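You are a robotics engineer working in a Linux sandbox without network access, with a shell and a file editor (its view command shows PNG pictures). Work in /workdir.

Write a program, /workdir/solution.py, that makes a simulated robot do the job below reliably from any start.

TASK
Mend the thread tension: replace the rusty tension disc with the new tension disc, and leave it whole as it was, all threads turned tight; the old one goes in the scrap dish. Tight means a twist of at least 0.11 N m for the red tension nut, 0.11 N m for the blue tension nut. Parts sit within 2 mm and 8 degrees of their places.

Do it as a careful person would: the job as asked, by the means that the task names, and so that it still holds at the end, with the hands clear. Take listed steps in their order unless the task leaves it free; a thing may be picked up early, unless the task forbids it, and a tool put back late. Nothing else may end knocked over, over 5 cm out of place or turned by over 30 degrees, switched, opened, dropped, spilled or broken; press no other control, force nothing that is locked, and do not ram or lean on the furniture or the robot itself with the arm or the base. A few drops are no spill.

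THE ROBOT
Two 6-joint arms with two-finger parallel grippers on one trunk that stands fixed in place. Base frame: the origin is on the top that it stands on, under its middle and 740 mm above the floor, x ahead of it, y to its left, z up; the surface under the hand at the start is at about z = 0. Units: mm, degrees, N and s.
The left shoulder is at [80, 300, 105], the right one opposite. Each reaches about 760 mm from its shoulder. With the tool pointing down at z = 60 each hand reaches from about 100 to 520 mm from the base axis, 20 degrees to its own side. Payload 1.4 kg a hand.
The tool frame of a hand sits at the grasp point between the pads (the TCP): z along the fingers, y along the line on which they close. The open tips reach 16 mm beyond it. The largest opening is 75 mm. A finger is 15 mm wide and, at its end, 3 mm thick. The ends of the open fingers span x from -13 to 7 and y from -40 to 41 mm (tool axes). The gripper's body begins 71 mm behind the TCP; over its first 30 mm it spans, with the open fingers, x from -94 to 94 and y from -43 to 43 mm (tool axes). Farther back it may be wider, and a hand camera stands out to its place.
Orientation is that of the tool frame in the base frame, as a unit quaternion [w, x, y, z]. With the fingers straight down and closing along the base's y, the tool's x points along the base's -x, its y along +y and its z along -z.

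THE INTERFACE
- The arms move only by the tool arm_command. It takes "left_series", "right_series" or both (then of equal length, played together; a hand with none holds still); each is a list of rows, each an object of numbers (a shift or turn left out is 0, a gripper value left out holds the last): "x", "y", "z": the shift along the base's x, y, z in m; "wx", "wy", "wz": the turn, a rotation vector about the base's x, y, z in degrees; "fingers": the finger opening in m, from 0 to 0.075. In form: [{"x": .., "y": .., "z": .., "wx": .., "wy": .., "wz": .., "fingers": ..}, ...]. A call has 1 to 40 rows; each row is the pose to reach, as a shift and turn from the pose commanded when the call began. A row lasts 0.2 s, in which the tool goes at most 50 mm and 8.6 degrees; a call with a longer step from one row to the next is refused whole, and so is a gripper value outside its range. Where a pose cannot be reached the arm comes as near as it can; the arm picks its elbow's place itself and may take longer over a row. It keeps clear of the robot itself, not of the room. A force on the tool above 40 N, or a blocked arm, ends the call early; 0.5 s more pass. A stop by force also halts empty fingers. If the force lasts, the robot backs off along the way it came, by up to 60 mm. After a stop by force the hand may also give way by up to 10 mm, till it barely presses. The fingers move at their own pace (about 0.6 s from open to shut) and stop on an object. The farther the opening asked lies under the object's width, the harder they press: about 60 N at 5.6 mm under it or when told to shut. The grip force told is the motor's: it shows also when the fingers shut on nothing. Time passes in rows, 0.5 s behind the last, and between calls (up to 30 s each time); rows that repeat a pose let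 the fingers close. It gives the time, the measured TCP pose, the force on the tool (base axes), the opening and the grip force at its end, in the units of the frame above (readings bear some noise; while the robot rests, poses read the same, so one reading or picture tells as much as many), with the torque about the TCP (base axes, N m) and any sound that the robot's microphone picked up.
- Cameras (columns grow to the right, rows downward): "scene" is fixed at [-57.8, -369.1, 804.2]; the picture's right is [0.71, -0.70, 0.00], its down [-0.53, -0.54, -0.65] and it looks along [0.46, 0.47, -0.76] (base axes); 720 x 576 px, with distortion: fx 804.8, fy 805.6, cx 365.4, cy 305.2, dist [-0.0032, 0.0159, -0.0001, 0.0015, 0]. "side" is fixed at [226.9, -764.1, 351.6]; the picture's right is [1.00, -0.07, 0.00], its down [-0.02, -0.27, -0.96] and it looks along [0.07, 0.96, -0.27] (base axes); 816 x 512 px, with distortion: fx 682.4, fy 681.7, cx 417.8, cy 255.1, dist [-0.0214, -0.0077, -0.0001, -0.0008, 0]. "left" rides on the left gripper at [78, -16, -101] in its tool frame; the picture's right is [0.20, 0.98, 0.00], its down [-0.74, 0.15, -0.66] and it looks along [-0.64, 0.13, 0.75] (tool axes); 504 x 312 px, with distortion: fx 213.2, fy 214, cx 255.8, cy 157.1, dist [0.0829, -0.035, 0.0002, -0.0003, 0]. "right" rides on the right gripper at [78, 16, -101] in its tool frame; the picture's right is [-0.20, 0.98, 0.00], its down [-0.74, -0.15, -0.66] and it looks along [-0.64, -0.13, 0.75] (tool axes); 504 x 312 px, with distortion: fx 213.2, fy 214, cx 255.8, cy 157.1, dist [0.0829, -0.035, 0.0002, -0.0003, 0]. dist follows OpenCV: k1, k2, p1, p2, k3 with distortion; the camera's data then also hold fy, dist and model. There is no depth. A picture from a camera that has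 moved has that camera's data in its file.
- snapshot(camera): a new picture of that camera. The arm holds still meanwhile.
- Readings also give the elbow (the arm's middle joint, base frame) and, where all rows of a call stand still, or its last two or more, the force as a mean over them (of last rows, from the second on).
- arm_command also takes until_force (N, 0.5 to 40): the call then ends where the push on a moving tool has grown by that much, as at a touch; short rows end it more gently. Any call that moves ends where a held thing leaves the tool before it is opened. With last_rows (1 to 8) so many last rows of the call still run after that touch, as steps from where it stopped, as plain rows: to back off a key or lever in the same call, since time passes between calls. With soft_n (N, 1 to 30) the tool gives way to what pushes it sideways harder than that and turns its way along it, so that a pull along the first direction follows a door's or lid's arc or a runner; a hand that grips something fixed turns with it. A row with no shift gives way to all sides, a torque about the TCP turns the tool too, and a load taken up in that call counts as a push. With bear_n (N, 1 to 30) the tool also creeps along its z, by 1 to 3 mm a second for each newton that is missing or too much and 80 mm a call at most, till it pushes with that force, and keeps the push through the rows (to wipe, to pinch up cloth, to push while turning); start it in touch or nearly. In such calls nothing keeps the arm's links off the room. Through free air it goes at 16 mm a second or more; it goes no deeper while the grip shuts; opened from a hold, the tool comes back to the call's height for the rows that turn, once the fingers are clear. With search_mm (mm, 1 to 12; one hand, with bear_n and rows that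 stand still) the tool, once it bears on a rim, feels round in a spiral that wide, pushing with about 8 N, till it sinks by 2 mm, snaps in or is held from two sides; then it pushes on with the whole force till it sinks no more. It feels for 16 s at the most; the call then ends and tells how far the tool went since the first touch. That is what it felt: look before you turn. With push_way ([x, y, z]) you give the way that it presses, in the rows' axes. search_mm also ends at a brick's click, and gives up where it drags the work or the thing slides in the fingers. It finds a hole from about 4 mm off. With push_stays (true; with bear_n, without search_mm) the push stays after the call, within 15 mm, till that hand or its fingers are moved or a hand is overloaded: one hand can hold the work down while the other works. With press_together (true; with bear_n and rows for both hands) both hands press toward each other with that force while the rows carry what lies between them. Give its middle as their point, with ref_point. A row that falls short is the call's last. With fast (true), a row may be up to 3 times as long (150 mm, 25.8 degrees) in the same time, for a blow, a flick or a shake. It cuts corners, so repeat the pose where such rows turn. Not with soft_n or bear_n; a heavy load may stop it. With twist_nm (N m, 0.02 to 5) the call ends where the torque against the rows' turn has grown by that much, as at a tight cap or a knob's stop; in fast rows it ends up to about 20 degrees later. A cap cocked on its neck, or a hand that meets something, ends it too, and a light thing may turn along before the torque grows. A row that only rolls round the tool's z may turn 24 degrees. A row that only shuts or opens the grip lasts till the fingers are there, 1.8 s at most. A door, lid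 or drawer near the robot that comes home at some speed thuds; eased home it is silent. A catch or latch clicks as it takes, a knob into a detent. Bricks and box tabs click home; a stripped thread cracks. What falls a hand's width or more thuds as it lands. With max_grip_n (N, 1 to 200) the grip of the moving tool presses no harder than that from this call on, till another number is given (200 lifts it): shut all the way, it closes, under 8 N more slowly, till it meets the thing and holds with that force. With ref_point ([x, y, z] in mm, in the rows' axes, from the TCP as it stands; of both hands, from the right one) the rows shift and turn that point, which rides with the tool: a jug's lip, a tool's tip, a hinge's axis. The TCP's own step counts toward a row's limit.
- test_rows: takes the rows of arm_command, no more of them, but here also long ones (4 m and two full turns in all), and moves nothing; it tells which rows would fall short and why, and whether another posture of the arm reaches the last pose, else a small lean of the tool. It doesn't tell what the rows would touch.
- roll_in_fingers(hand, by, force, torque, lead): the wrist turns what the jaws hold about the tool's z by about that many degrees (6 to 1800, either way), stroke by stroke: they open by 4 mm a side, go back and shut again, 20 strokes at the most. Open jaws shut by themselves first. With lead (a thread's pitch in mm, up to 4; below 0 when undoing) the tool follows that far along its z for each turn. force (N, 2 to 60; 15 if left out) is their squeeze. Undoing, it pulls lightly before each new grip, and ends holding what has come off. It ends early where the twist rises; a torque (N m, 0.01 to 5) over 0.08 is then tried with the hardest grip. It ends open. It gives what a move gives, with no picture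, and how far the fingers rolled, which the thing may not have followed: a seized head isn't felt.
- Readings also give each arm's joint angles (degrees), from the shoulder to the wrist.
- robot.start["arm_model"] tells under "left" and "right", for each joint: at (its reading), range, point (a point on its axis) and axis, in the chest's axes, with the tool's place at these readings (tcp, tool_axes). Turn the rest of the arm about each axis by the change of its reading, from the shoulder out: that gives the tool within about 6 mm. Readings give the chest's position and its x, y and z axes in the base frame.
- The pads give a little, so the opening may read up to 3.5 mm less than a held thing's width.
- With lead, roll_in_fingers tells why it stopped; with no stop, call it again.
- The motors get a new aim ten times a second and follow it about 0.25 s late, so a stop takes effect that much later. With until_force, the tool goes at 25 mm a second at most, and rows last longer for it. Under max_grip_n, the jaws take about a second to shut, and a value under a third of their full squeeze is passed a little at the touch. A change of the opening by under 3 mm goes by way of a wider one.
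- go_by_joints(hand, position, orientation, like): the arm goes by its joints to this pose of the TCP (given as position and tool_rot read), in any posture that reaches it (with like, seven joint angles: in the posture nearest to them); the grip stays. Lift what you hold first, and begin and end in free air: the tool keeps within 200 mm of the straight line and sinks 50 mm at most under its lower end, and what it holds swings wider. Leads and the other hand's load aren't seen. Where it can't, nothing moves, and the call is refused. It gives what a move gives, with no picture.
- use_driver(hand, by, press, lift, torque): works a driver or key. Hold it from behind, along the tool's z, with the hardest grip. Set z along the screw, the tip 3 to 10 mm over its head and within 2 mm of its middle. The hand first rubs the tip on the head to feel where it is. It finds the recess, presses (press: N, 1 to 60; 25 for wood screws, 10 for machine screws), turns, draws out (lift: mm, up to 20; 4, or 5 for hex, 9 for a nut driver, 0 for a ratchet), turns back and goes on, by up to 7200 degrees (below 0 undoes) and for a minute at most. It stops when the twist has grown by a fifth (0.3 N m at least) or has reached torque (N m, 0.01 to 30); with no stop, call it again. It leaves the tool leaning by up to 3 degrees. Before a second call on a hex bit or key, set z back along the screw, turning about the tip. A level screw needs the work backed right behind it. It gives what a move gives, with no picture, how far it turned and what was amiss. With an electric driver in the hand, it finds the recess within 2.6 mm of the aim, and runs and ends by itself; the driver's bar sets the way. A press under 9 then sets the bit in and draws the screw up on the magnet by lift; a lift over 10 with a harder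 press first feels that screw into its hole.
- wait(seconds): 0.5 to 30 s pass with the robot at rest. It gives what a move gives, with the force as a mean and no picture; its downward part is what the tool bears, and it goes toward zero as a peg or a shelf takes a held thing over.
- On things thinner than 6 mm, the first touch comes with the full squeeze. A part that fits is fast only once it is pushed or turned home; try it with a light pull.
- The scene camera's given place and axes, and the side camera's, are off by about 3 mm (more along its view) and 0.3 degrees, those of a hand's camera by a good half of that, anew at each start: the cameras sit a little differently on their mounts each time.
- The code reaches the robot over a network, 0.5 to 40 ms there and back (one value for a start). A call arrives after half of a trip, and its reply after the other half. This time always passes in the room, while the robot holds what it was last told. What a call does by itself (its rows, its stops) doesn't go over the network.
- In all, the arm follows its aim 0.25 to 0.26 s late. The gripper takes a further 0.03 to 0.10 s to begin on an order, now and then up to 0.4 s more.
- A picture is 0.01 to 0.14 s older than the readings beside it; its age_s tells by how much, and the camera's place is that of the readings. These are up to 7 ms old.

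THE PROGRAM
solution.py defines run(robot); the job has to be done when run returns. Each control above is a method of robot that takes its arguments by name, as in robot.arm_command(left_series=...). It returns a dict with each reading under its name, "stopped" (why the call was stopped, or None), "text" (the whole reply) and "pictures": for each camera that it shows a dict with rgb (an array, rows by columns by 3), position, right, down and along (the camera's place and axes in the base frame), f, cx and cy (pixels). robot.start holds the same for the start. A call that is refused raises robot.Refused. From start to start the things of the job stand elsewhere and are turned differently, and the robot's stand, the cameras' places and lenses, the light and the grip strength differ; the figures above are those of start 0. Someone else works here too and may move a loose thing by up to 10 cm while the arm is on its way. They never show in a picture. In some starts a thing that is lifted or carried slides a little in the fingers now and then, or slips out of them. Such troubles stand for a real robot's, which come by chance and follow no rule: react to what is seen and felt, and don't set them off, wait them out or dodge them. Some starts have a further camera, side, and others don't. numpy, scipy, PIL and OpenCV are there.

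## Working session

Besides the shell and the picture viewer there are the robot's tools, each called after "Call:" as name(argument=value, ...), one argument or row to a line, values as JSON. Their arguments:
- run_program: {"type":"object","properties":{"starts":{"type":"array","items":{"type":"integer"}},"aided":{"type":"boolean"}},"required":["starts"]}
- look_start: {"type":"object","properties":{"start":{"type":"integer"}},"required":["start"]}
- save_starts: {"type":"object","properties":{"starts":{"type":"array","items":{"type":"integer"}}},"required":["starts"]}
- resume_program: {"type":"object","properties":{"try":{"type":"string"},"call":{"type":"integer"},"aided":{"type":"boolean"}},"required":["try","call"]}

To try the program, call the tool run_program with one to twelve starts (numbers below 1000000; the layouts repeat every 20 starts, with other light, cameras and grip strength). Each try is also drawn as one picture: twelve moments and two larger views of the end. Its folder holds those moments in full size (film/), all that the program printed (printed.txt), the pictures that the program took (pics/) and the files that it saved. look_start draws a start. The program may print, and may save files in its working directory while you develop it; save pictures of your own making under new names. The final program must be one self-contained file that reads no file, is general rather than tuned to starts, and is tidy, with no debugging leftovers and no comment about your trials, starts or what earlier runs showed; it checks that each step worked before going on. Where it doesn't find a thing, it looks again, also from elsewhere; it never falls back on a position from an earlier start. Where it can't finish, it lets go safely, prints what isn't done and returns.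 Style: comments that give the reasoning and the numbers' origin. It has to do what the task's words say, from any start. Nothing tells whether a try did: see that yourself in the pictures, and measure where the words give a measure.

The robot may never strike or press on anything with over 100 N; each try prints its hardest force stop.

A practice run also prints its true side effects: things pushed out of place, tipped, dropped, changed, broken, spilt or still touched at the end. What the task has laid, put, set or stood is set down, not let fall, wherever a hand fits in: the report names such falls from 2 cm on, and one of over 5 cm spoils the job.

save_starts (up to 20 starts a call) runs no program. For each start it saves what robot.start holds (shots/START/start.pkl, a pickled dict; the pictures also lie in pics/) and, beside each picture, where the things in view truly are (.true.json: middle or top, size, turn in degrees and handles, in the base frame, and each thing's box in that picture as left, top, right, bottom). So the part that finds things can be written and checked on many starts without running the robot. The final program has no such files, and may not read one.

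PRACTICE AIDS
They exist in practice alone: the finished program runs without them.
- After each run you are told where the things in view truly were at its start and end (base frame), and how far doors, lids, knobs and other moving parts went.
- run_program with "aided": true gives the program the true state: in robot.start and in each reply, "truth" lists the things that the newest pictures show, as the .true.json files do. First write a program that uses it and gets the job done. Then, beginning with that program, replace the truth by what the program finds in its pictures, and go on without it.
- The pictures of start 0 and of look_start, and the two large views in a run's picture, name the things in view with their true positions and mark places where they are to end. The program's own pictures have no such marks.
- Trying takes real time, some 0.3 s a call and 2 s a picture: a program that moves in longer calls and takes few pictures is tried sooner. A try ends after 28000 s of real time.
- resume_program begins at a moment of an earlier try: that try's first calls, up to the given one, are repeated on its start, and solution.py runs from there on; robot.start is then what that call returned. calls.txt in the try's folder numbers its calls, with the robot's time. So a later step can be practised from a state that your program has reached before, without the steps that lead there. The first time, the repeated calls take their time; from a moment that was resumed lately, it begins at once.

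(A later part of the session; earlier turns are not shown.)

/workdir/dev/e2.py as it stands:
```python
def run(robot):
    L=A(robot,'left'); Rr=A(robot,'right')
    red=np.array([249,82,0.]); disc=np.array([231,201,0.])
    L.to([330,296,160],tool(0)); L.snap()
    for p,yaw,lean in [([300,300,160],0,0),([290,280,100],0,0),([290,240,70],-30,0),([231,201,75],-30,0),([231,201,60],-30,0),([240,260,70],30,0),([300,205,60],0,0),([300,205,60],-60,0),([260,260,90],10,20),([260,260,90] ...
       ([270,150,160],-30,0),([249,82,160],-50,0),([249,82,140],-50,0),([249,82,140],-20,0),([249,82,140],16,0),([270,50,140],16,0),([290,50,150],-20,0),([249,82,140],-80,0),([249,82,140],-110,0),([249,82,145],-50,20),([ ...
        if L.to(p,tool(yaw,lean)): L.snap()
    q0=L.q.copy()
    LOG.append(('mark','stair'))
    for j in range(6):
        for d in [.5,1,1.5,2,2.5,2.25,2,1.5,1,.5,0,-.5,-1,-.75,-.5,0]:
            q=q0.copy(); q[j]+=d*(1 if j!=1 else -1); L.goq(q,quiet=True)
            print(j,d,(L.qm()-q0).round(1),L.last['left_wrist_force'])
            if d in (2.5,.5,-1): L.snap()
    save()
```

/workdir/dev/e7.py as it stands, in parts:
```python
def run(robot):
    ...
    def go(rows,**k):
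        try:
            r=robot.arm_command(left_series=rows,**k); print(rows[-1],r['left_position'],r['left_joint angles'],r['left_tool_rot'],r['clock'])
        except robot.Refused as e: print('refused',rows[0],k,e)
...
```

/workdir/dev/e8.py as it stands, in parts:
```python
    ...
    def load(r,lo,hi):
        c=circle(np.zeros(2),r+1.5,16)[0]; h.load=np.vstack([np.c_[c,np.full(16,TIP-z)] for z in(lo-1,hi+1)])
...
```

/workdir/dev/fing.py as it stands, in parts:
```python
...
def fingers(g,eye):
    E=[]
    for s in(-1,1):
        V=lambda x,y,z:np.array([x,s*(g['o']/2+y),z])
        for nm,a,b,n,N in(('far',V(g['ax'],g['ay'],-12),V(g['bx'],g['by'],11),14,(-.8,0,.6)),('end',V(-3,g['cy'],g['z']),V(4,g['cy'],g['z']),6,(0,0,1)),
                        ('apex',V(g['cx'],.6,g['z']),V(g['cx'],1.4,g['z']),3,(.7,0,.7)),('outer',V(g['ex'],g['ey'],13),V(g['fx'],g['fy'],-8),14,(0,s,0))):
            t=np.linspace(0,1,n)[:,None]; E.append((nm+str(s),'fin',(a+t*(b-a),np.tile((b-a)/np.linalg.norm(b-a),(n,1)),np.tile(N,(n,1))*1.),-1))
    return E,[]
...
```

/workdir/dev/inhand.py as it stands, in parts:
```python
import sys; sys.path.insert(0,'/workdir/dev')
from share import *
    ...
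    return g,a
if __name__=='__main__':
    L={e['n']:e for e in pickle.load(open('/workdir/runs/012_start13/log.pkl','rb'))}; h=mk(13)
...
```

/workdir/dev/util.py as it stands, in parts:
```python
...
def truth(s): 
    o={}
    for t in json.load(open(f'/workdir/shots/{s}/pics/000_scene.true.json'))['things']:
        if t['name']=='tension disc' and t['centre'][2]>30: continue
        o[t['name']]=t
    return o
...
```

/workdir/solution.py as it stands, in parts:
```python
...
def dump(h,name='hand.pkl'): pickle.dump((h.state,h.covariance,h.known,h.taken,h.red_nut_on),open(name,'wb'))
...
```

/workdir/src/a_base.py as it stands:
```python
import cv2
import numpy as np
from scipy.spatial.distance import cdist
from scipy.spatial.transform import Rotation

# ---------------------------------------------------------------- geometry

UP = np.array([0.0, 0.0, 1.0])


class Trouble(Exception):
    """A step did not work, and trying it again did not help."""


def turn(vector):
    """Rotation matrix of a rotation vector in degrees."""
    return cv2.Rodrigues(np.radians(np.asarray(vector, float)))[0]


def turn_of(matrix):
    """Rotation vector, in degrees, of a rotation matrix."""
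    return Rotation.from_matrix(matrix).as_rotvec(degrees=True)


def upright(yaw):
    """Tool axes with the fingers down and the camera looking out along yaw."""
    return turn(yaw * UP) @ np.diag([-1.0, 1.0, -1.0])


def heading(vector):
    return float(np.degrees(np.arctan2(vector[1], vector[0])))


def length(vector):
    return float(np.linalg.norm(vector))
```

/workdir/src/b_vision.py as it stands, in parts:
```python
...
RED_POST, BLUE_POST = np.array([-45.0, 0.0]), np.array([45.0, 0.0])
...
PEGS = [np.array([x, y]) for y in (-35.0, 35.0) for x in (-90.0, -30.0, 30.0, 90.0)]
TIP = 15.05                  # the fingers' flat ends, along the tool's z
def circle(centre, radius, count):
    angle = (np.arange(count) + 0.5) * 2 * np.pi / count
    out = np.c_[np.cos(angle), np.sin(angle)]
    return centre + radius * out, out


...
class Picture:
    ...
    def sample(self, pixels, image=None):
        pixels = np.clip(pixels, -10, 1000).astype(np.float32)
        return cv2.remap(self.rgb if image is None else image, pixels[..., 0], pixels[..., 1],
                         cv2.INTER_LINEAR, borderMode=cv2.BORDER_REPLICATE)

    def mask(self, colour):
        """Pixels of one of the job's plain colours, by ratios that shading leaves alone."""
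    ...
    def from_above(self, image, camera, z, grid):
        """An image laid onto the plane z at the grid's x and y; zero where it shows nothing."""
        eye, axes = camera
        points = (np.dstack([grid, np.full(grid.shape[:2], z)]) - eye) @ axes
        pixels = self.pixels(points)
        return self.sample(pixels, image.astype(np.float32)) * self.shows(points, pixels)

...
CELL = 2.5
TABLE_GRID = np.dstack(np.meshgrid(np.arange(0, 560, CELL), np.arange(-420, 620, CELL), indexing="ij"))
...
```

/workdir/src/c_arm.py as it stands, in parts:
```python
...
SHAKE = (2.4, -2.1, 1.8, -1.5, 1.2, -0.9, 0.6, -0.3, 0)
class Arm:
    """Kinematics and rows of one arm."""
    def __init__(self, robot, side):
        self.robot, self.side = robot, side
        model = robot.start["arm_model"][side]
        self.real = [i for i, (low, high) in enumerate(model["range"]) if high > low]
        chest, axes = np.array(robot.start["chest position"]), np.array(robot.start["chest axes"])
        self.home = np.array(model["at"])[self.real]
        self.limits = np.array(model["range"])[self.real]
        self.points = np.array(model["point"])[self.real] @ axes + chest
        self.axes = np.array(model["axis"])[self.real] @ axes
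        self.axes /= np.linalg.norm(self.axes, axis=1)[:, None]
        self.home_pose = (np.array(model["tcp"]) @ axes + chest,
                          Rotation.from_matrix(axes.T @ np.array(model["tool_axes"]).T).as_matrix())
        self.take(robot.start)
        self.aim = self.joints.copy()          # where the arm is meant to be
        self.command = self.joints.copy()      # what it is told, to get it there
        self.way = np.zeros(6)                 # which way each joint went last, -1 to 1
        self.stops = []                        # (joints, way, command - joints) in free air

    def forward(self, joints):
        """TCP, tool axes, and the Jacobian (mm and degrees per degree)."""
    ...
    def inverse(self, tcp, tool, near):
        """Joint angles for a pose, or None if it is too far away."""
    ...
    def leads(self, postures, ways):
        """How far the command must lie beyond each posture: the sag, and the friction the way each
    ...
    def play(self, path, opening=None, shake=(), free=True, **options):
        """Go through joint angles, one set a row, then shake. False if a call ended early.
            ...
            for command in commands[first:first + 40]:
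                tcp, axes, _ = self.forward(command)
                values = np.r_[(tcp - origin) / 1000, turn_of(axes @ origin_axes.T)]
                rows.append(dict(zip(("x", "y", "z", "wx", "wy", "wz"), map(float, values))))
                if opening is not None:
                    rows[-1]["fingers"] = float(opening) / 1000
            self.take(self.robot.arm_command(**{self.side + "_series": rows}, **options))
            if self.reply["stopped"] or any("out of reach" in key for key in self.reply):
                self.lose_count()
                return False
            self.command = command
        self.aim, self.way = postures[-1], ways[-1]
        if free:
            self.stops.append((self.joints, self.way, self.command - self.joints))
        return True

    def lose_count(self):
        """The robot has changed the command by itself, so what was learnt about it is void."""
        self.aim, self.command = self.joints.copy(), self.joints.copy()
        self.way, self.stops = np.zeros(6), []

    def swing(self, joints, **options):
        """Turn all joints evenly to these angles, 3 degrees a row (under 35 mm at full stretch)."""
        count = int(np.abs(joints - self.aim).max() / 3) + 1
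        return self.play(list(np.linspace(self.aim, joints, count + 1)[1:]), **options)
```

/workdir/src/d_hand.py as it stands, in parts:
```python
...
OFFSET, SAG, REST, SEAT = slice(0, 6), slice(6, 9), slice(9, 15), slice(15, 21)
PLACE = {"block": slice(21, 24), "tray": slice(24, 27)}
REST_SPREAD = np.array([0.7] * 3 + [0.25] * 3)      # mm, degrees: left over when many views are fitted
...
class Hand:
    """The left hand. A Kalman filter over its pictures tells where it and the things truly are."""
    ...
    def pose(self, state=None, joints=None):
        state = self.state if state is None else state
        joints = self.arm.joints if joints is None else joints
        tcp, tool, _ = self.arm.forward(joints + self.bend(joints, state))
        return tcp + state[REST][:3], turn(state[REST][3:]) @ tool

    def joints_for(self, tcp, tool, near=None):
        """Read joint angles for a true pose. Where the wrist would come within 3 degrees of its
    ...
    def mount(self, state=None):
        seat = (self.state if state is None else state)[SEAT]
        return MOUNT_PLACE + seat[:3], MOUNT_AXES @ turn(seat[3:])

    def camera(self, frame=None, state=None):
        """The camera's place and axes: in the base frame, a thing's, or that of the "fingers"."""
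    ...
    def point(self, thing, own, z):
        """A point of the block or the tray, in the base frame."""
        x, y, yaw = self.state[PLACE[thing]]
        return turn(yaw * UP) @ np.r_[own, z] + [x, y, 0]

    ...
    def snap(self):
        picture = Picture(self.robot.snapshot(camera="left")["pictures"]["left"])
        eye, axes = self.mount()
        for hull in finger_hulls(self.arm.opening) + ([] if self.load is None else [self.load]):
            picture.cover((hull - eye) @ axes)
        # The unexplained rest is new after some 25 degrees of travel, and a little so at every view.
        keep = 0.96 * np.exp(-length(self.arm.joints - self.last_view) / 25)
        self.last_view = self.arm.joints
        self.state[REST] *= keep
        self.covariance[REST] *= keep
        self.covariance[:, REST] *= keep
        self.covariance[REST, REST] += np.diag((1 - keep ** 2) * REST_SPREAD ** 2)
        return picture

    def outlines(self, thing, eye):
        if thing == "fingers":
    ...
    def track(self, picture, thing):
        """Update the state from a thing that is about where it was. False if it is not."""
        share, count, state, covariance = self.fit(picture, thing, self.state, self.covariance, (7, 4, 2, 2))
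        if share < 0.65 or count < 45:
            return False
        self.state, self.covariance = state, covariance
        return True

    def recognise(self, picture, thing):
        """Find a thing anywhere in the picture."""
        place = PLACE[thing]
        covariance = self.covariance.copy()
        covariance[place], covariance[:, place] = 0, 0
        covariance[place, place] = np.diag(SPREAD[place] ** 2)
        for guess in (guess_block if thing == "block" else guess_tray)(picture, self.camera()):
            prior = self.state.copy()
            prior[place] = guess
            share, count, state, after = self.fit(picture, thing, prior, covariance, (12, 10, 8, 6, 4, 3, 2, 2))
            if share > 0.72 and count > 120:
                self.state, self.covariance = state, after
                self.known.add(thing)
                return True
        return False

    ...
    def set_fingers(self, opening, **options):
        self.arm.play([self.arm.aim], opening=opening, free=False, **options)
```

```bash
cd /workdir && python3 - <<'E'
import re
p='src/c_arm.py'; s=open(p).read()
s=s.replace('''        self.stops = []                        # (joints, way, command - joints) in free air
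''','''        self.stops = []                        # (joints, way, command - joints) in free air
        self.in_step = True                    # whether the command is known
''')
s=s.replace('''        if free:
            self.stops.append((self.joints, self.way, self.command - self.joints))
        return True

    def lose_count(self):
        """The robot has changed the command by itself, so what was learnt about it is void."""
        self.aim, self.command = self.joints.copy(), self.joints.copy()
        self.way, self.stops = np.zeros(6), []
''','''        if free and self.in_step:
            self.stops.append((self.joints, self.way, self.command - self.joints))
        elif free:
            self.reckon_command()
            self.in_step = len(shake) > 0
        return True

    def reckon_command(self):
        """After a stop the robot has changed the command by itself: reckon it from the readings."""
        self.aim = self.joints.copy()
        self.command = self.aim + self.leads(self.aim[None], self.way[None])[0]
''')
s=s.replace('''                self.lose_count()
                return False''','''                self.way, self.in_step = np.zeros(6), False
                self.reckon_command()
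                return False''')
open(p,'w').write(s)

p='src/b_vision.py'; s=open(p).read()
s+='''

def find_dish(picture, camera):
    """Middle of the scrap dish, and the share of its face that shows red; None if there is none.

    Seen on the plane at half its height, the dish is a red box of some 130 by 115 mm.
    """
    red = picture.from_above(picture.mask("red"), camera, 15, TABLE_GRID)
    seen = picture.from_above(np.ones(picture.covered.shape), camera, 15, TABLE_GRID)
    span = np.arange(-110, 111, CELL)
    patch = np.dstack(np.meshgrid(span, span, indexing="ij"))
    found = []
    for yaw in range(0, 180, 10):
        box = (np.abs(patch @ turn(yaw * UP)[:2, :2]) < [65, 57]).all(-1).astype(np.float32)
        # What stands before the dish is not red either, so that counts less than red does.
        score = cv2.filter2D(red - 0.3 * (seen - red), -1, box / box.sum(), borderType=cv2.BORDER_CONSTANT)
        best = np.unravel_index(np.argmax(cv2.GaussianBlur(score, (0, 0), 2)), score.shape)
        found.append((score[best], TABLE_GRID[best]))
    share, middle = max(found, key=lambda item: item[0])
    return (middle, share) if share > 0.3 else None


def rim_arcs(part):
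    """Points, from the foot's middle along the tool's axes, and tangents of a part's far and near rim."""
    points, tangents = [], []
    for (radius, height), angles in zip(part.rims, (np.linspace(120, 240, 19), np.linspace(-55, 55, 10))):
        cos, sin = np.cos(np.radians(angles)), np.sin(np.radians(angles))
        points.append(np.c_[radius * cos, radius * sin, np.full(len(cos), -height)])
        tangents.append(np.c_[-sin, cos, 0 * cos])
    return np.vstack(points), np.vstack(tangents)


def find_held(picture, camera, part, foot):
    """How far a held part lies from where it is thought to be, along the tool's x."""
    eye, axes = camera
    points, tangents = rim_arcs(part)
    shifts = np.arange(-6, 6.01, 0.1)
    places = (points + foot + shifts[:, None, None] * [1, 0, 0] - eye) @ axes
    pixels = picture.pixels(places)
    along = picture.pixels(places + 0.1 * tangents @ axes) - pixels
    normals = along[..., ::-1] * [1, -1] / np.linalg.norm(along, axis=-1, keepdims=True)
    steps = np.linalg.norm(picture.sample(pixels + 0.8 * normals) - picture.sample(pixels - 0.8 * normals), axis=-1)
    return shifts[np.argmax(np.sqrt(steps).mean(1) - 0.04 * shifts ** 2)]
'''
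open(p,'w').write(s)

p='src/a_base.py'; s=open(p).read()
s=s.replace("import cv2\n","from collections import namedtuple\n\nimport cv2\n")
open(p,'w').write(s)

p='src/d_hand.py'; s=open(p).read()
s=s.replace("share > 0.72 and count > 120","share > 0.72 and count > 90")
s=s.replace('''        self.covariance[REST, REST] += np.diag((1 - keep ** 2) * REST_SPREAD ** 2)
''','''        self.covariance[REST, REST] += np.diag((1 - keep ** 2) * REST_SPREAD ** 2)
        for place in PLACE.values():         # neither block nor tray is fixed to the table
            self.covariance[place, place] += 0.1 ** 2 * np.eye(3)
''')
open(p,'w').write(s)
E
cat > src/e_job.py <<'E'


# ---------------------------------------------------------------- the job

# foot: its height on the post. below: how far under its foot the fingertips may go there without
# meeting a wider part. width: the opening read on it. rims: radius and height of its outline, far
# from the camera and near it. The spring is squeezed lightly, the rest so hard that it cannot pivot.
Part = namedtuple("Part", "name foot height below width squeeze rims")
NUT = Part("red nut", 92, 15, 0.5, 23.4, 200, ((12, 13.7), (12, 3.9)))
WASHER = Part("washer", 88, 4, 2.5, 20, 200, ((10.3, 4), (10.5, 0)))
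SPRING = Part("spring", 70, 18, -5, 17, 15, ((6.3, 18), (10, 0)))
CUP = Part("cup", 67, 7, -0.8, 27.7, 200, ((14.4, 7), (14.4, 7)))
FELT = Part("felt pad", 63, 4, -0.8, 26.5, 200, ((14, 4), (14, 0)))
UPPER_DISC = Part("upper disc", 59.5, 3.5, 0.5, 30.2, 200, ((16, 3.5), (16, 2.5)))
RUSTY_DISC = Part("rusty disc", 56, 3.5, 1.5, 30.2, 200, ((16, 1), (16.3, 0)))
NEW_DISC = RUSTY_DISC._replace(name="new disc")
STACK = (NUT, WASHER, SPRING, CUP, FELT, UPPER_DISC)       # what lies over the rusty disc, top down

# A place for a part: on which thing, where on it, and the top of the post or pin there.
Site = namedtuple("Site", "thing xy top")
POST = Site("block", RED_POST, 104.0)
BLUE_SITE = Site("block", BLUE_POST, 104.0)
PEG_SEAT, PIN_TOP, TRAY_FLOOR, DISH_FLOOR = 20.0, 31.4, 6.2, 4.0
CLEAR = 118                  # fingertips and load pass over the nuts (107 mm) at this height
OPEN = 42                    # 5 mm a side round the widest part
TIPS = np.array([0, 0, TIP])
# The tool's yaw from each thing's. At the block the fingers then close 20 degrees off the line of
# the posts, which keeps them clear of the thread guide and the blue nut in the camera's view.
FACING = {"block": 70, "tray": 90}
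STROKE = 112                 # the wrist turns 118 degrees either way
LEAD = 2 * STROKE / 360      # mm a stroke, at a pitch of 1 mm
# The twist reads about 0.05 N m of the wrist's own friction, and scatters by as much again.
TIGHT = 0.26


class Job:
    def __init__(self, robot):
        self.robot, self.hand = robot, Hand(robot)
        self.arm = self.hand.arm
        self.base = self.arm.points[0] * [1, 1, 0]
        self.part, self.foot = None, TIPS          # what is held, and its foot in the tool frame
        self.lies = {}                             # part's name: site, and its foot there

    # -- finding things

    def survey(self, things):
        """Look over the table from above, till these things are known."""
        hand = self.hand
        hand.known -= set(things)
        for radius, bearing, yaw in ((220, -40, -40), (220, 0, 0), (220, -70, -70), (300, -50, -20),
                                     (150, 0, 0), (150, -40, -40), (300, 0, 0), (220, 35, 35),
                                     (150, -70, -70), (300, -70, -70), (300, 30, 30)):
            hand.go(self.base + turn(bearing * UP) @ [radius, 0, 165], upright(yaw))
            picture = hand.snap()
            for thing in ("block", "tray"):
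                if thing in hand.known:
                    hand.track(picture, thing)
                else:
                    hand.recognise(picture, thing)
            if len(hand.known) == 2:
                return
        raise Trouble("the %s is nowhere to be seen" % min({"block", "tray"} - hand.known))

    def look(self, thing):
        """Take a picture and follow the thing in it. False if it had to be found anew."""
        self.picture = self.hand.snap()
        if self.hand.track(self.picture, thing):
            return True
        if not self.hand.recognise(self.picture, thing):
            self.rise()
            self.survey([thing])
        return False

    # -- moving

    def pose_at(self, site, z, spot, yaw=None):
        """The upright pose that brings a spot of the tool frame to the height z over a site."""
        if yaw is None:
            yaw = self.hand.state[PLACE[site.thing]][2] + FACING[site.thing]
        return self.hand.point(site.thing, site.xy, z) - upright(yaw) @ spot, upright(yaw)

    def miss(self, site, z, spot):
        """How far that spot now is from there, in the base frame."""
        tcp, tool = self.hand.pose()
        return tcp + tool @ spot - self.hand.point(site.thing, site.xy, z)

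    def bearing(self, site):
        return heading(self.hand.point(site.thing, site.xy, 0) - self.base)

    def go(self, tcp, tool, step=30, **options):
        done = self.hand.go(tcp, tool, step, **options)
        if self.part and abs(self.arm.opening - self.part.width) > 4:
            raise Trouble("the %s slipped out of the fingers" % self.part.name)
        return done

    def rise(self, step=10):
        """Straight up, till fingers and load are clear of everything."""
        tcp, tool = self.hand.pose(joints=self.arm.aim)
        lift = CLEAR + max(TIP, self.foot[2]) - tcp[2]
        if lift > 2:
            self.go(tcp + lift * UP, tool, step)

    def approach(self, site, yaw=None):
        """Come to stand high over a site, and see that it is still there."""
        for _ in range(4):
            self.rise()
            self.go(*self.pose_at(site, CLEAR, self.foot * [1, 1, 0] + [0, 0, max(TIP, self.foot[2])], yaw))
            if self.look(site.thing):
                return
        raise Trouble("the %s cannot be followed in the pictures" % site.thing)

    def settle(self, site, z, spot, across, up, yaw=None):
        """Shake the arm into place and look, till it is within these limits or gets no nearer."""
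        for attempt in range(6):
            self.go(*self.pose_at(site, z, spot, yaw), step=12, shake=SHAKE)
            if not self.look(site.thing):
                self.approach(site, yaw)
                continue
            miss = self.miss(site, z, spot) / (1 + 0.1 * attempt)
            if length(miss[:2]) < across and abs(miss[2]) < up:
                return
        if length(miss) > 3:
            raise Trouble("the hand does not come to its place over the %s" % site.thing)

    # -- taking and leaving

    def hold(self, part, foot):
        self.part, self.foot = part, foot
        self.hand.load = None
        if part:
            ring = circle(np.zeros(2), part.rims[1][0] + 2, 16)[0]
            self.hand.load = foot + np.vstack([np.c_[ring, np.full(16, z)] for z in (1, -part.height - 1)])

    def take(self, part, site, z, below):
        """Grip the part whose foot is at z, and draw it off its post or pin."""
        for _ in range(3):
            self.approach(site)
            self.settle(site, z - below, TIPS + [0.5, 0, 0], 1.5, 0.5)
            self.hand.set_fingers(0, max_grip_n=part.squeeze)
            if abs(self.arm.opening - part.width) < 1.5:
                foot = -self.hand.pose()[1].T @ self.miss(site, z, np.zeros(3))
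                self.hold(part, foot * [1, 0, 1])
                self.go(*self.pose_at(site, site.top + 5, self.foot), step=4, free=False)
                return
            self.hand.set_fingers(OPEN)
        raise Trouble("the %s is not where it should be" % part.name)

    def check_load(self):
        """See in the last picture where the part lies in the fingers."""
        shift = find_held(self.picture, self.hand.mount(), self.part, self.foot)
        # Picture and reckoning are about equally good; a bigger gap means that it has slid.
        self.hold(self.part, self.foot + [shift if abs(shift) > 1.5 else shift / 2, 0, 0])

    def thread(self, site):
        """Bring the held part's hole onto the post or pin, and 10 mm down it."""
        for bias in (0, 0, 1, -1, 2, -2, 0):
            self.check_load()
            # Going down, and more so bearing down, the soft arm creeps away from its base.
            inward = self.pose_at(site, 0, TIPS)[1].T @ turn(self.bearing(site) * UP) @ [-1, 0, 0]
            spot = self.foot + [bias, 0, 0]
            self.settle(site, site.top + 4, spot - 0.3 * inward, 0.55, 1.5)
            self.go(*self.pose_at(site, site.top - 4, spot - 0.3 * inward), step=1.5, free=False)
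            if self.miss(site, site.top - 4, spot)[2] > 2.3:         # it sits on the top: wiggle
                self.go(*self.pose_at(site, site.top - 4, spot - 1.3 * inward), shake=SHAKE, free=False)
            if self.miss(site, site.top - 4, spot)[2] < 2.3:
                depth = 7 if self.part is NUT and site is POST else 10      # the thread starts 6 mm down
                self.go(*self.pose_at(site, site.top - depth, spot), step=2, free=False)
                if self.miss(site, site.top - depth, spot)[2] < 3.5:
                    return
            self.go(*self.pose_at(site, site.top + 6, spot), step=3)
            self.look(site.thing)
        raise Trouble("the %s does not go onto its %s" % (self.part.name, "post" if site is POST else "peg"))

    def let_go(self):
        self.hand.set_fingers(OPEN)
        self.hold(None, TIPS)

    def lay_aside(self, site):
        """Set the held part down on a peg, or on the tray's floor."""
        part, seat = self.part, PEG_SEAT if site.top == PIN_TOP else TRAY_FLOOR
        self.approach(site)
        if site.top == PIN_TOP:
            self.thread(site)
        else:
            self.check_load()
            self.settle(site, seat + 6, self.foot, 2, 2)
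        self.go(*self.pose_at(site, seat - 0.7, self.foot), step=2, free=False)
        miss = self.miss(site, seat, self.foot)
        if miss[2] > 2.5:
            raise Trouble("the %s does not come to rest on the tray" % part.name)
        self.let_go()
        shift = (turn(-self.hand.state[PLACE["tray"]][2] * UP) @ miss)[:2]
        if site.top == PIN_TOP:              # the pin leaves it 1.3 mm of play
            shift *= min(1, 1.3 / length(shift))
        self.lies[part.name] = site._replace(xy=site.xy + shift), seat

    def put_on_post(self):
        part = self.part
        self.approach(POST)
        self.thread(POST)
        # The tips stop short of the part underneath; from there it slides 3 mm at most.
        lowest = part.foot + max(0, TIP - self.foot[2] - part.below)
        self.go(*self.pose_at(POST, lowest, self.foot), step=4, free=False)
        if self.miss(POST, lowest, self.foot)[2] > 3:
            raise Trouble("the %s sticks on the post" % part.name)
        self.let_go()

    def scrap(self):
        """Set the held disc down in the scrap dish."""
        hand = self.hand
        self.rise()
        middle = None
        for radius, bearing in ((280, -55), (280, -25), (280, -80), (200, 0), (350, -55), (200, 30)):
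            self.go(self.base + turn(bearing * UP) @ [radius, 0, 160], upright(bearing))
            found = find_dish(hand.snap(), hand.camera())
            if found:
                middle = found[0]
                break
        if middle is None:
            raise Trouble("the scrap dish is nowhere to be seen")
        for _ in range(4):
            # Rolled, the wrist reaches 60 mm farther before the tool must lean, and its camera is out of the way.
            far = length(middle - self.base[:2]) > 400
            yaw = heading(middle - self.base[:2]) + (100 if far else 0)
            tcp, tool = np.r_[middle, CLEAR + TIP + 12], upright(yaw)
            hand.roll(hand.pose(joints=self.arm.aim)[0], heading(hand.pose()[0] - self.base) + (100 if far else 0))
            self.arm.swing(hand.joints_for(tcp, tool))
            found = find_dish(hand.snap(), hand.camera())
            if not found:
                raise Trouble("the scrap dish is lost from sight")
            moved, middle = length(found[0] - middle), found[0]
            if moved < 25:
                break
        above = self.arm.aim
        low = hand.joints_for(np.r_[middle, DISH_FLOOR + TIP], tool)
        lean = np.arccos(-hand.pose(joints=low)[1][2, 2])
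        path = [above]
        for z in np.r_[np.linspace(CLEAR, 25, 7), np.linspace(20, DISH_FLOOR, 5)] + 17 * np.sin(lean):
            path.append(hand.joints_for(np.r_[middle, z + TIP], tool, path[-1]))
        self.arm.play(path[1:], free=False)
        if abs(self.arm.opening - self.part.width) > 4:
            raise Trouble("the %s slipped out of the fingers" % self.part.name)
        self.let_go()
        self.arm.play(path[-3::-1])
        self.arm.swing(hand.joints_for(*self.pose_at(POST, CLEAR + 12, TIPS, self.bearing(POST))))

    # -- the nuts

    def regrip_nut(self, site, z, yaw, squeeze):
        """Open, turn the hand back round the nut whose foot is at z, and shut it again."""
        self.hand.set_fingers(36)
        self.hand.roll(*self.axis(site, z, yaw))
        self.hand.set_fingers(0, max_grip_n=squeeze)
        if abs(self.arm.opening - NUT.width) > 2:
            raise Trouble("the fingers do not find the nut")

    def axis(self, site, z, yaw):
        return self.hand.point(site.thing, site.xy, z - NUT.below + TIP), self.bearing(site) + yaw

    def unscrew(self):
        """Undo the red nut, pulling lightly at each stroke, till it comes up with the hand."""
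        self.approach(POST)
        self.settle(POST, NUT.foot - NUT.below, TIPS, 1.5, 1)
        self.hand.red_nut_on = False
        for stroke in range(16):
            z = min(NUT.foot + stroke * LEAD, POST.top - 6)
            self.regrip_nut(POST, z, -STROKE, 30)
            self.hand.roll(*self.axis(POST, z + LEAD + 4, STROKE), free=False)
            if self.miss(POST, z + LEAD + 4 - NUT.below, TIPS)[2] > -1.8:
                self.hand.roll(*self.axis(POST, z + LEAD + 8, STROKE), free=False)
                if self.miss(POST, z + LEAD + 8 - NUT.below, TIPS)[2] > -3:
                    self.hold(NUT, TIPS - [0, 0, NUT.below])
                    self.rise(4)
                    self.hand.roll(self.hand.pose(joints=self.arm.aim)[0], self.bearing(POST))
                    return
        raise Trouble("the red nut does not come off")

    def screw_on(self):
        self.approach(POST)
        self.thread(POST)
        z = POST.top - 6
        below = TIP - self.foot[2]
        self.hold(None, TIPS)
        # Backwards first, so that the thread's start is not crossed.
        self.hand.roll(*self.axis(POST, z - 2 - below + NUT.below, STROKE), free=False, max_grip_n=25)
        for stroke in range(16):
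            z = max(z - LEAD, NUT.foot)
            push = 2 if stroke < 2 else 0
            turned = self.hand.roll(*self.axis(POST, z - push, -STROKE), free=False, twist_nm=0.17)
            if (not turned or self.twist() > 0.16) and self.tighten(POST):
                return
            self.regrip_nut(POST, z, STROKE, 25)
        raise Trouble("the red nut does not get tight")

    def twist(self):
        return self.arm.reply["left_ft_torque"][2]

    def tighten(self, site):
        """With the hardest grip, turn a nut on in small steps. True once it bears the twist."""
        yaw = 100
        self.hand.set_fingers(36)
        self.hand.roll(*self.axis(site, NUT.foot + 1, yaw), shake=SHAKE)
        self.regrip_nut(site, NUT.foot + 1, yaw, 200)
        twists = [0]
        while yaw > 40:
            yaw -= 2 if twists[-1] > 0.17 else 4
            self.hand.roll(*self.axis(site, NUT.foot + 1, yaw), step=5, free=False)
            twists.append(self.twist())
            if min(twists[-2:]) > TIGHT:
                self.hand.set_fingers(OPEN)
                return True
        return False

    def check_blue_nut(self):
        self.approach(BLUE_SITE, self.bearing(BLUE_SITE) + 70)
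        self.settle(BLUE_SITE, NUT.foot, TIPS, 1.5, 1, self.bearing(BLUE_SITE) + 70)
        if not any(self.tighten(BLUE_SITE) for _ in range(3)):
            raise Trouble("the blue nut does not get tight")

    # -- the whole

    def stow_right_arm(self):
        """It has no part in the job, and stands over where the dish may be."""
        rows = [{"x": -0.11 * share, "y": -0.2 * share, "z": 0.02 * share, "wz": -30 * share}
                for share in np.linspace(0, 1, 8)[1:]]
        self.robot.arm_command(right_series=rows)

    def run(self):
        hand = self.hand
        self.stow_right_arm()
        hand.go(self.base + [270, 0, 160], upright(0), opening=OPEN)
        hand.track(hand.snap(), "fingers")
        self.survey(["block", "tray"])
        new = 3
        hand.taken[new] = NEW_DISC.height
        self.lies[NEW_DISC.name] = Site("tray", PEGS[new], PIN_TOP), PEG_SEAT
        pegs = sorted(set(range(8)) - {new},
                      key=lambda peg: abs(length(hand.point("tray", PEGS[peg], 0) - self.base) - 270))

        self.unscrew()
        for part in STACK:
            if part is not NUT:
                self.take(part, POST, part.foot, part.below)
            if part is SPRING:               # its bore would slip over a peg's shoulder
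                self.lay_aside(Site("tray", np.zeros(2), 0))
            else:
                self.lay_aside(Site("tray", PEGS[pegs[0]], PIN_TOP))
                hand.taken[pegs.pop(0)] = part.height
        self.take(RUSTY_DISC, POST, RUSTY_DISC.foot, RUSTY_DISC.below)
        self.scrap()
        for part in (NEW_DISC,) + STACK[::-1]:
            site, z = self.lies[part.name]
            self.take(part, site, z, -3 if part is SPRING else 0.5 if part in (NUT, UPPER_DISC) else 2)
            if part is NUT:
                self.screw_on()
            else:
                self.put_on_post()
        hand.red_nut_on = True
        self.check_blue_nut()
        self.rise()


def run(robot):
    job = Job(robot)
    try:
        job.run()
        print("Done.")
    except Trouble as trouble:
        print("Not done: %s." % trouble)
E
cat > dev/dbg2.py <<'E'


# ---- development only
import pickle, time as _time, traceback
LOG=[]; T0=_time.time()
np.set_printoptions(linewidth=200,suppress=True,precision=2)
def say(*a):
    print(f'[{SPY.n} {SPY.clock:.0f}s]',*a)
class Spy:
    def __init__(s,r): s.r=r; s.start=r.start; s.Refused=r.Refused; s.n=0; s.truth=r.start.get('truth'); s.clock=0; s.spent=0
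    def __getattr__(s,k):
        f=getattr(s.r,k)
        def g(**kw):
            t=_time.time(); out=f(**kw); s.n+=1; s.clock=out.get('clock',s.clock); s.spent+=_time.time()-t
            if 'pictures' in out and out['pictures']: s.truth=out.get('truth')
            ex=[l for l in out['text'].split('\n') if not l.startswith(('right_','chest','left_','left joints','clock','taken'))]
            if ex: say('   >>',k,ex)
            return out
        return g
_fit=Hand.fit
def fit(s,picture,thing,prior,cov,reaches):
    r=_fit(s,picture,thing,prior,cov,reaches)
    d=s.pose(r[2])[0]-s.pose(prior)[0]
    if thing!='fingers': d=d-np.r_[(r[2]-prior)[PLACE[thing]][:2],0]
    if r[0]<.72 or length(d)>3.5 or r[1]<60: say(f'     fit {thing} share {r[0]:.2f} n {r[1]} shift',d)
    return r
Hand.fit=fit
_snap=Hand.snap
def snap(s):
    p=_snap(s); j=JOB
    LOG.append(dict(n=s.robot.n,data=p.data,state=s.state.copy(),cov=s.covariance.copy(),joints=s.arm.joints.copy(),opening=s.arm.opening,truth=s.robot.truth,load=s.load,taken=dict(s.taken),nut=s.red_nut_on,
        arm2=(s.arm.aim.copy(),s.arm.command.copy(),s.arm.way.copy(),list(s.arm.stops)[-150:],s.arm.in_step),part=j.part and j.part.name,foot=j.foot.copy(),lies={k:(tuple(v[0]),)+tuple(v[1:]) for k,v in j.lies.items()}))
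    return p
Hand.snap=snap
def save():
    for e in LOG[:-1]:
        if not isinstance(e['arm2'][3],bytes): e['arm2']=e['arm2'][:3]+(np.array(e['arm2'][3],np.float32).tobytes(),e['arm2'][4])
    pickle.dump(LOG,open('log.pkl','wb'))
TN={'red nut':'red tension','washer':'stop washer','spring':'cone spring','cup':'spring cup','felt pad':'felt pad','upper disc':'tension disc','new disc':'tension disc','rusty disc':'rusty'}
def true_held(j):
    if not j.robot.truth: return ''
    p,R=j.hand.pose(); P=p+R@j.foot
    c=[t for t in j.robot.truth if t['name'].startswith(TN[j.part.name])]
    if not c: return ''
    t=min(c,key=lambda t:length(t['centre']-P))
    return f"true {t['centre']} {t['foot_top_z']} tilt {t['tilt']} est {P}"
def wrap(name,after=None,before=None):
    f=getattr(Job,name)
    def g(s,*a,**k):
        b=before(s,*a,**k) if before else None
        r=f(s,*a,**k)
        if after: after(s,r,b,*a,**k)
        return r
    setattr(Job,name,g)
def toolmiss(s,site,z,spot): return (s.hand.pose()[1].T@s.miss(site,z,spot))*[1,1,-1]
wrap('settle',lambda s,r,b,site,z,spot,*a,**k:say('   settled',site.thing,'z %.1f'%z,toolmiss(s,site,z,spot),'in',(s.robot.n-b)//2),lambda s,*a,**k:s.robot.n)
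wrap('check_load',lambda s,r,b:say('   load',s.part.name,b,'->',s.foot,'open',s.arm.opening,true_held(s)),lambda s:s.foot.copy())
wrap('take',lambda s,r,b,part,*a:say('   took',s.foot,'open',s.arm.opening,s.arm.grip),lambda s,part,*a:say('== take',part.name))
for nm in('unscrew','screw_on','scrap','check_blue_nut','survey'): wrap(nm,lambda s,*a,**k:save(),lambda s,*a,nm=nm,**k:say('==',nm,'real %.0f in calls %.0f'%(_time.time()-T0,SPY.spent)))
_go=Job.go
def go(s,tcp,tool,step=30,**k):
    r=_go(s,tcp,tool,step,**k)
    if k.get('free') is False and s.part:
        p,R=s.hand.pose(); d=R.T@(p-tcp)*[1,1,-1]; say('     contact move: foot z %.1f'%(p+R@s.foot)[2],'lag',d,'shake' if k.get('shake') else '','F',s.arm.force)
    return r
Job.go=go
_roll=Hand.roll
def roll(s,tcp,yaw,step=18,**k):
    r=_roll(s,tcp,yaw,step,**k)
    if k.get('free') is False: say('     roll tips z %.1f'%(s.pose()[0][2]-TIP),'lag',s.pose()[0]-tcp,'tz',s.arm.reply['left_ft_torque'][2],'q6 %.0f lag %.1f'%(s.arm.joints[5],(s.arm.aim-s.arm.joints)[5]),s.arm.opening,s.arm.grip)
    return r
Hand.roll=roll
_dish=find_dish
def find_dish(p,c):
    r=_dish(p,c); say('   dish',r); return r
_Job=Job.__init__
def init(s,robot):
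    global JOB,SPY
    SPY=Spy(robot); JOB=s; _Job(s,SPY)
Job.__init__=init
_run=run
def run(robot):
    try: _run(robot)
    except Exception: traceback.print_exc(file=__import__('sys').stdout)
    try:
        JOB.hand.snap()
        for t in SPY.truth or []: print('  T',t['name'],t['centre'],t['foot_top_z'],t['tilt'])
    except Exception: pass
    say('real %.0f in calls %.0f'%(_time.time()-T0,SPY.spent)); save()
E
cat > dev/mk.sh <<'E'
#!/bin/sh
cd /workdir; cat src/[a-e]_*.py dev/dbg2.py "$@" > solution.py; python3 -c "import ast;ast.parse(open('solution.py').read())"; python3 -m pyflakes solution.py 2>/dev/null | head; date
E
chmod +x dev/mk.sh; dev/mk.sh
```

```text
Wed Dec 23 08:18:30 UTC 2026
```

```bash
cd /workdir && cat > dev/mock.py <<'E'
import sys,glob,json,time,numpy as np,traceback
sys.path.insert(0,'/workdir/dev'); import util
exec(''.join(open(f).read() for f in sorted(glob.glob('/workdir/src/[a-z]_*.py'))))
DISH={0:(325,-150),1:(284,-251),4:(300,145),10:(330,45),14:(335,-222),11:(345,-190)}
class Mock:
    class Refused(Exception): pass
    def __init__(s,n):
        s.start=util.load(n); s.n=n; s.a=Arm(s,'left'); s.q=s.a.joints.copy(); s.cmd=s.a.forward(s.q)[:2]; s.t=0; s.open=75; s.calls=0; s.pics=0; s.width=23.4; s.tz=0; s.low=[]
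    def reply(s):
        p,R,_=s.a.forward(s.q); x,y,z,w=Rotation.from_matrix(R).as_quat(); j=np.zeros(7); j[s.a.real]=s.q
        return {'left_tool_rot':[w,x,y,z],'left_position':p,'left_joint angles':j,'left_opening':s.open,'left_finger_force':0,'left_wrist_force':[0,0,0],'left_ft_torque':[0,0,s.tz],'stopped':None,'text':'','clock':s.t}
    def snapshot(s,camera): s.pics+=1; return dict(s.reply(),pictures=s.start['pictures'])
    def wait(s,seconds): s.t+=seconds; return s.reply()
    def arm_command(s,left_series=None,right_series=None,fast=False,**k):
        rows=left_series or right_series; assert len(rows)<=40; s.calls+=1; s.t+=.5+.2*len(rows)
        p0,R0=np.zeros(3),np.eye(3)
        for r in rows:
            p=np.array([r.get(a,0) for a in 'xyz'])*1000; R=turn([r.get(a,0) for a in('wx','wy','wz')])
            if length(p-p0)>(150 if fast else 50) or length(turn_of(R@R0.T))>(25.8 if fast else 8.6): raise s.Refused('step %.0f %.1f'%(length(p-p0),length(turn_of(R@R0.T))))
            p0,R0=p,R
            if left_series:
                s.q=s.a.inverse(s.cmd[0]+p,R@s.cmd[1],s.q); assert (s.q>s.a.limits[:,0]).all() and (s.q<s.a.limits[:,1]).all(),s.q
                if 'fingers' in r:
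                    o=max(r['fingers']*1000,s.width if r['fingers']<.01 else 0); s.t+=1.2 if o<s.open else .3 if o>s.open else 0; s.open=o
        if left_series: s.cmd=s.cmd[0]+p,R@s.cmd[1]
        return s.reply()
def setup(n):
    r=Mock(n); T=util.truth(n); b=T['tension block']; t=T['tension disc']
    c=np.array(t['centre'][:2])-turn(t['yaw']*UP)[:2,:2]@PEGS[3]
    def rec(h,p,thing):
        h.state[PLACE[thing]]=np.r_[b['centre'][:2],b['yaw']] if thing=='block' else np.r_[c,t['yaw']]; h.known.add(thing); return True
    Hand.recognise=rec; Hand.track=lambda *a:True
    return r
if __name__=='__main__':
  _take=Job.take
  def take(s,part,*a): s.robot.width=part.width; _take(s,part,*a)
  Job.take=take
  _t=Job.tighten
  def tighten(s,site): s.robot.tz=.3; return _t(s,site)
  Job.tighten=tighten
  _so=Job.screw_on
  def so(s): s.robot.tz=.3; _so(s)
  Job.screw_on=so
  find_held=lambda *a:0
  for n in map(int,sys.argv[1:]):
    r=setup(n); find_dish=lambda p,c:(np.array(DISH.get(n,(290,-150)),float),.8); t=time.time()
    try: run(r)
    except Exception: traceback.print_exc()
    print(n,'sim %.0f calls %d pics %d cpu %.0f'%(r.t,r.calls,r.pics,time.time()-t))
E
python3 dev/mock.py 0 1 3 4 10 11 14 18 2>&1 | tail -60
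```

```text
Done.
0 sim 388 calls 194 pics 62 cpu 7
Done.
1 sim 390 calls 193 pics 61 cpu 12
Done.
3 sim 393 calls 194 pics 62 cpu 5
Done.
4 sim 383 calls 193 pics 61 cpu 3
Done.
10 sim 379 calls 192 pics 60 cpu 4
Done.
11 sim 387 calls 193 pics 61 cpu 9
Done.
14 sim 390 calls 194 pics 62 cpu 10
Done.
18 sim 390 calls 193 pics 61 cpu 5
```

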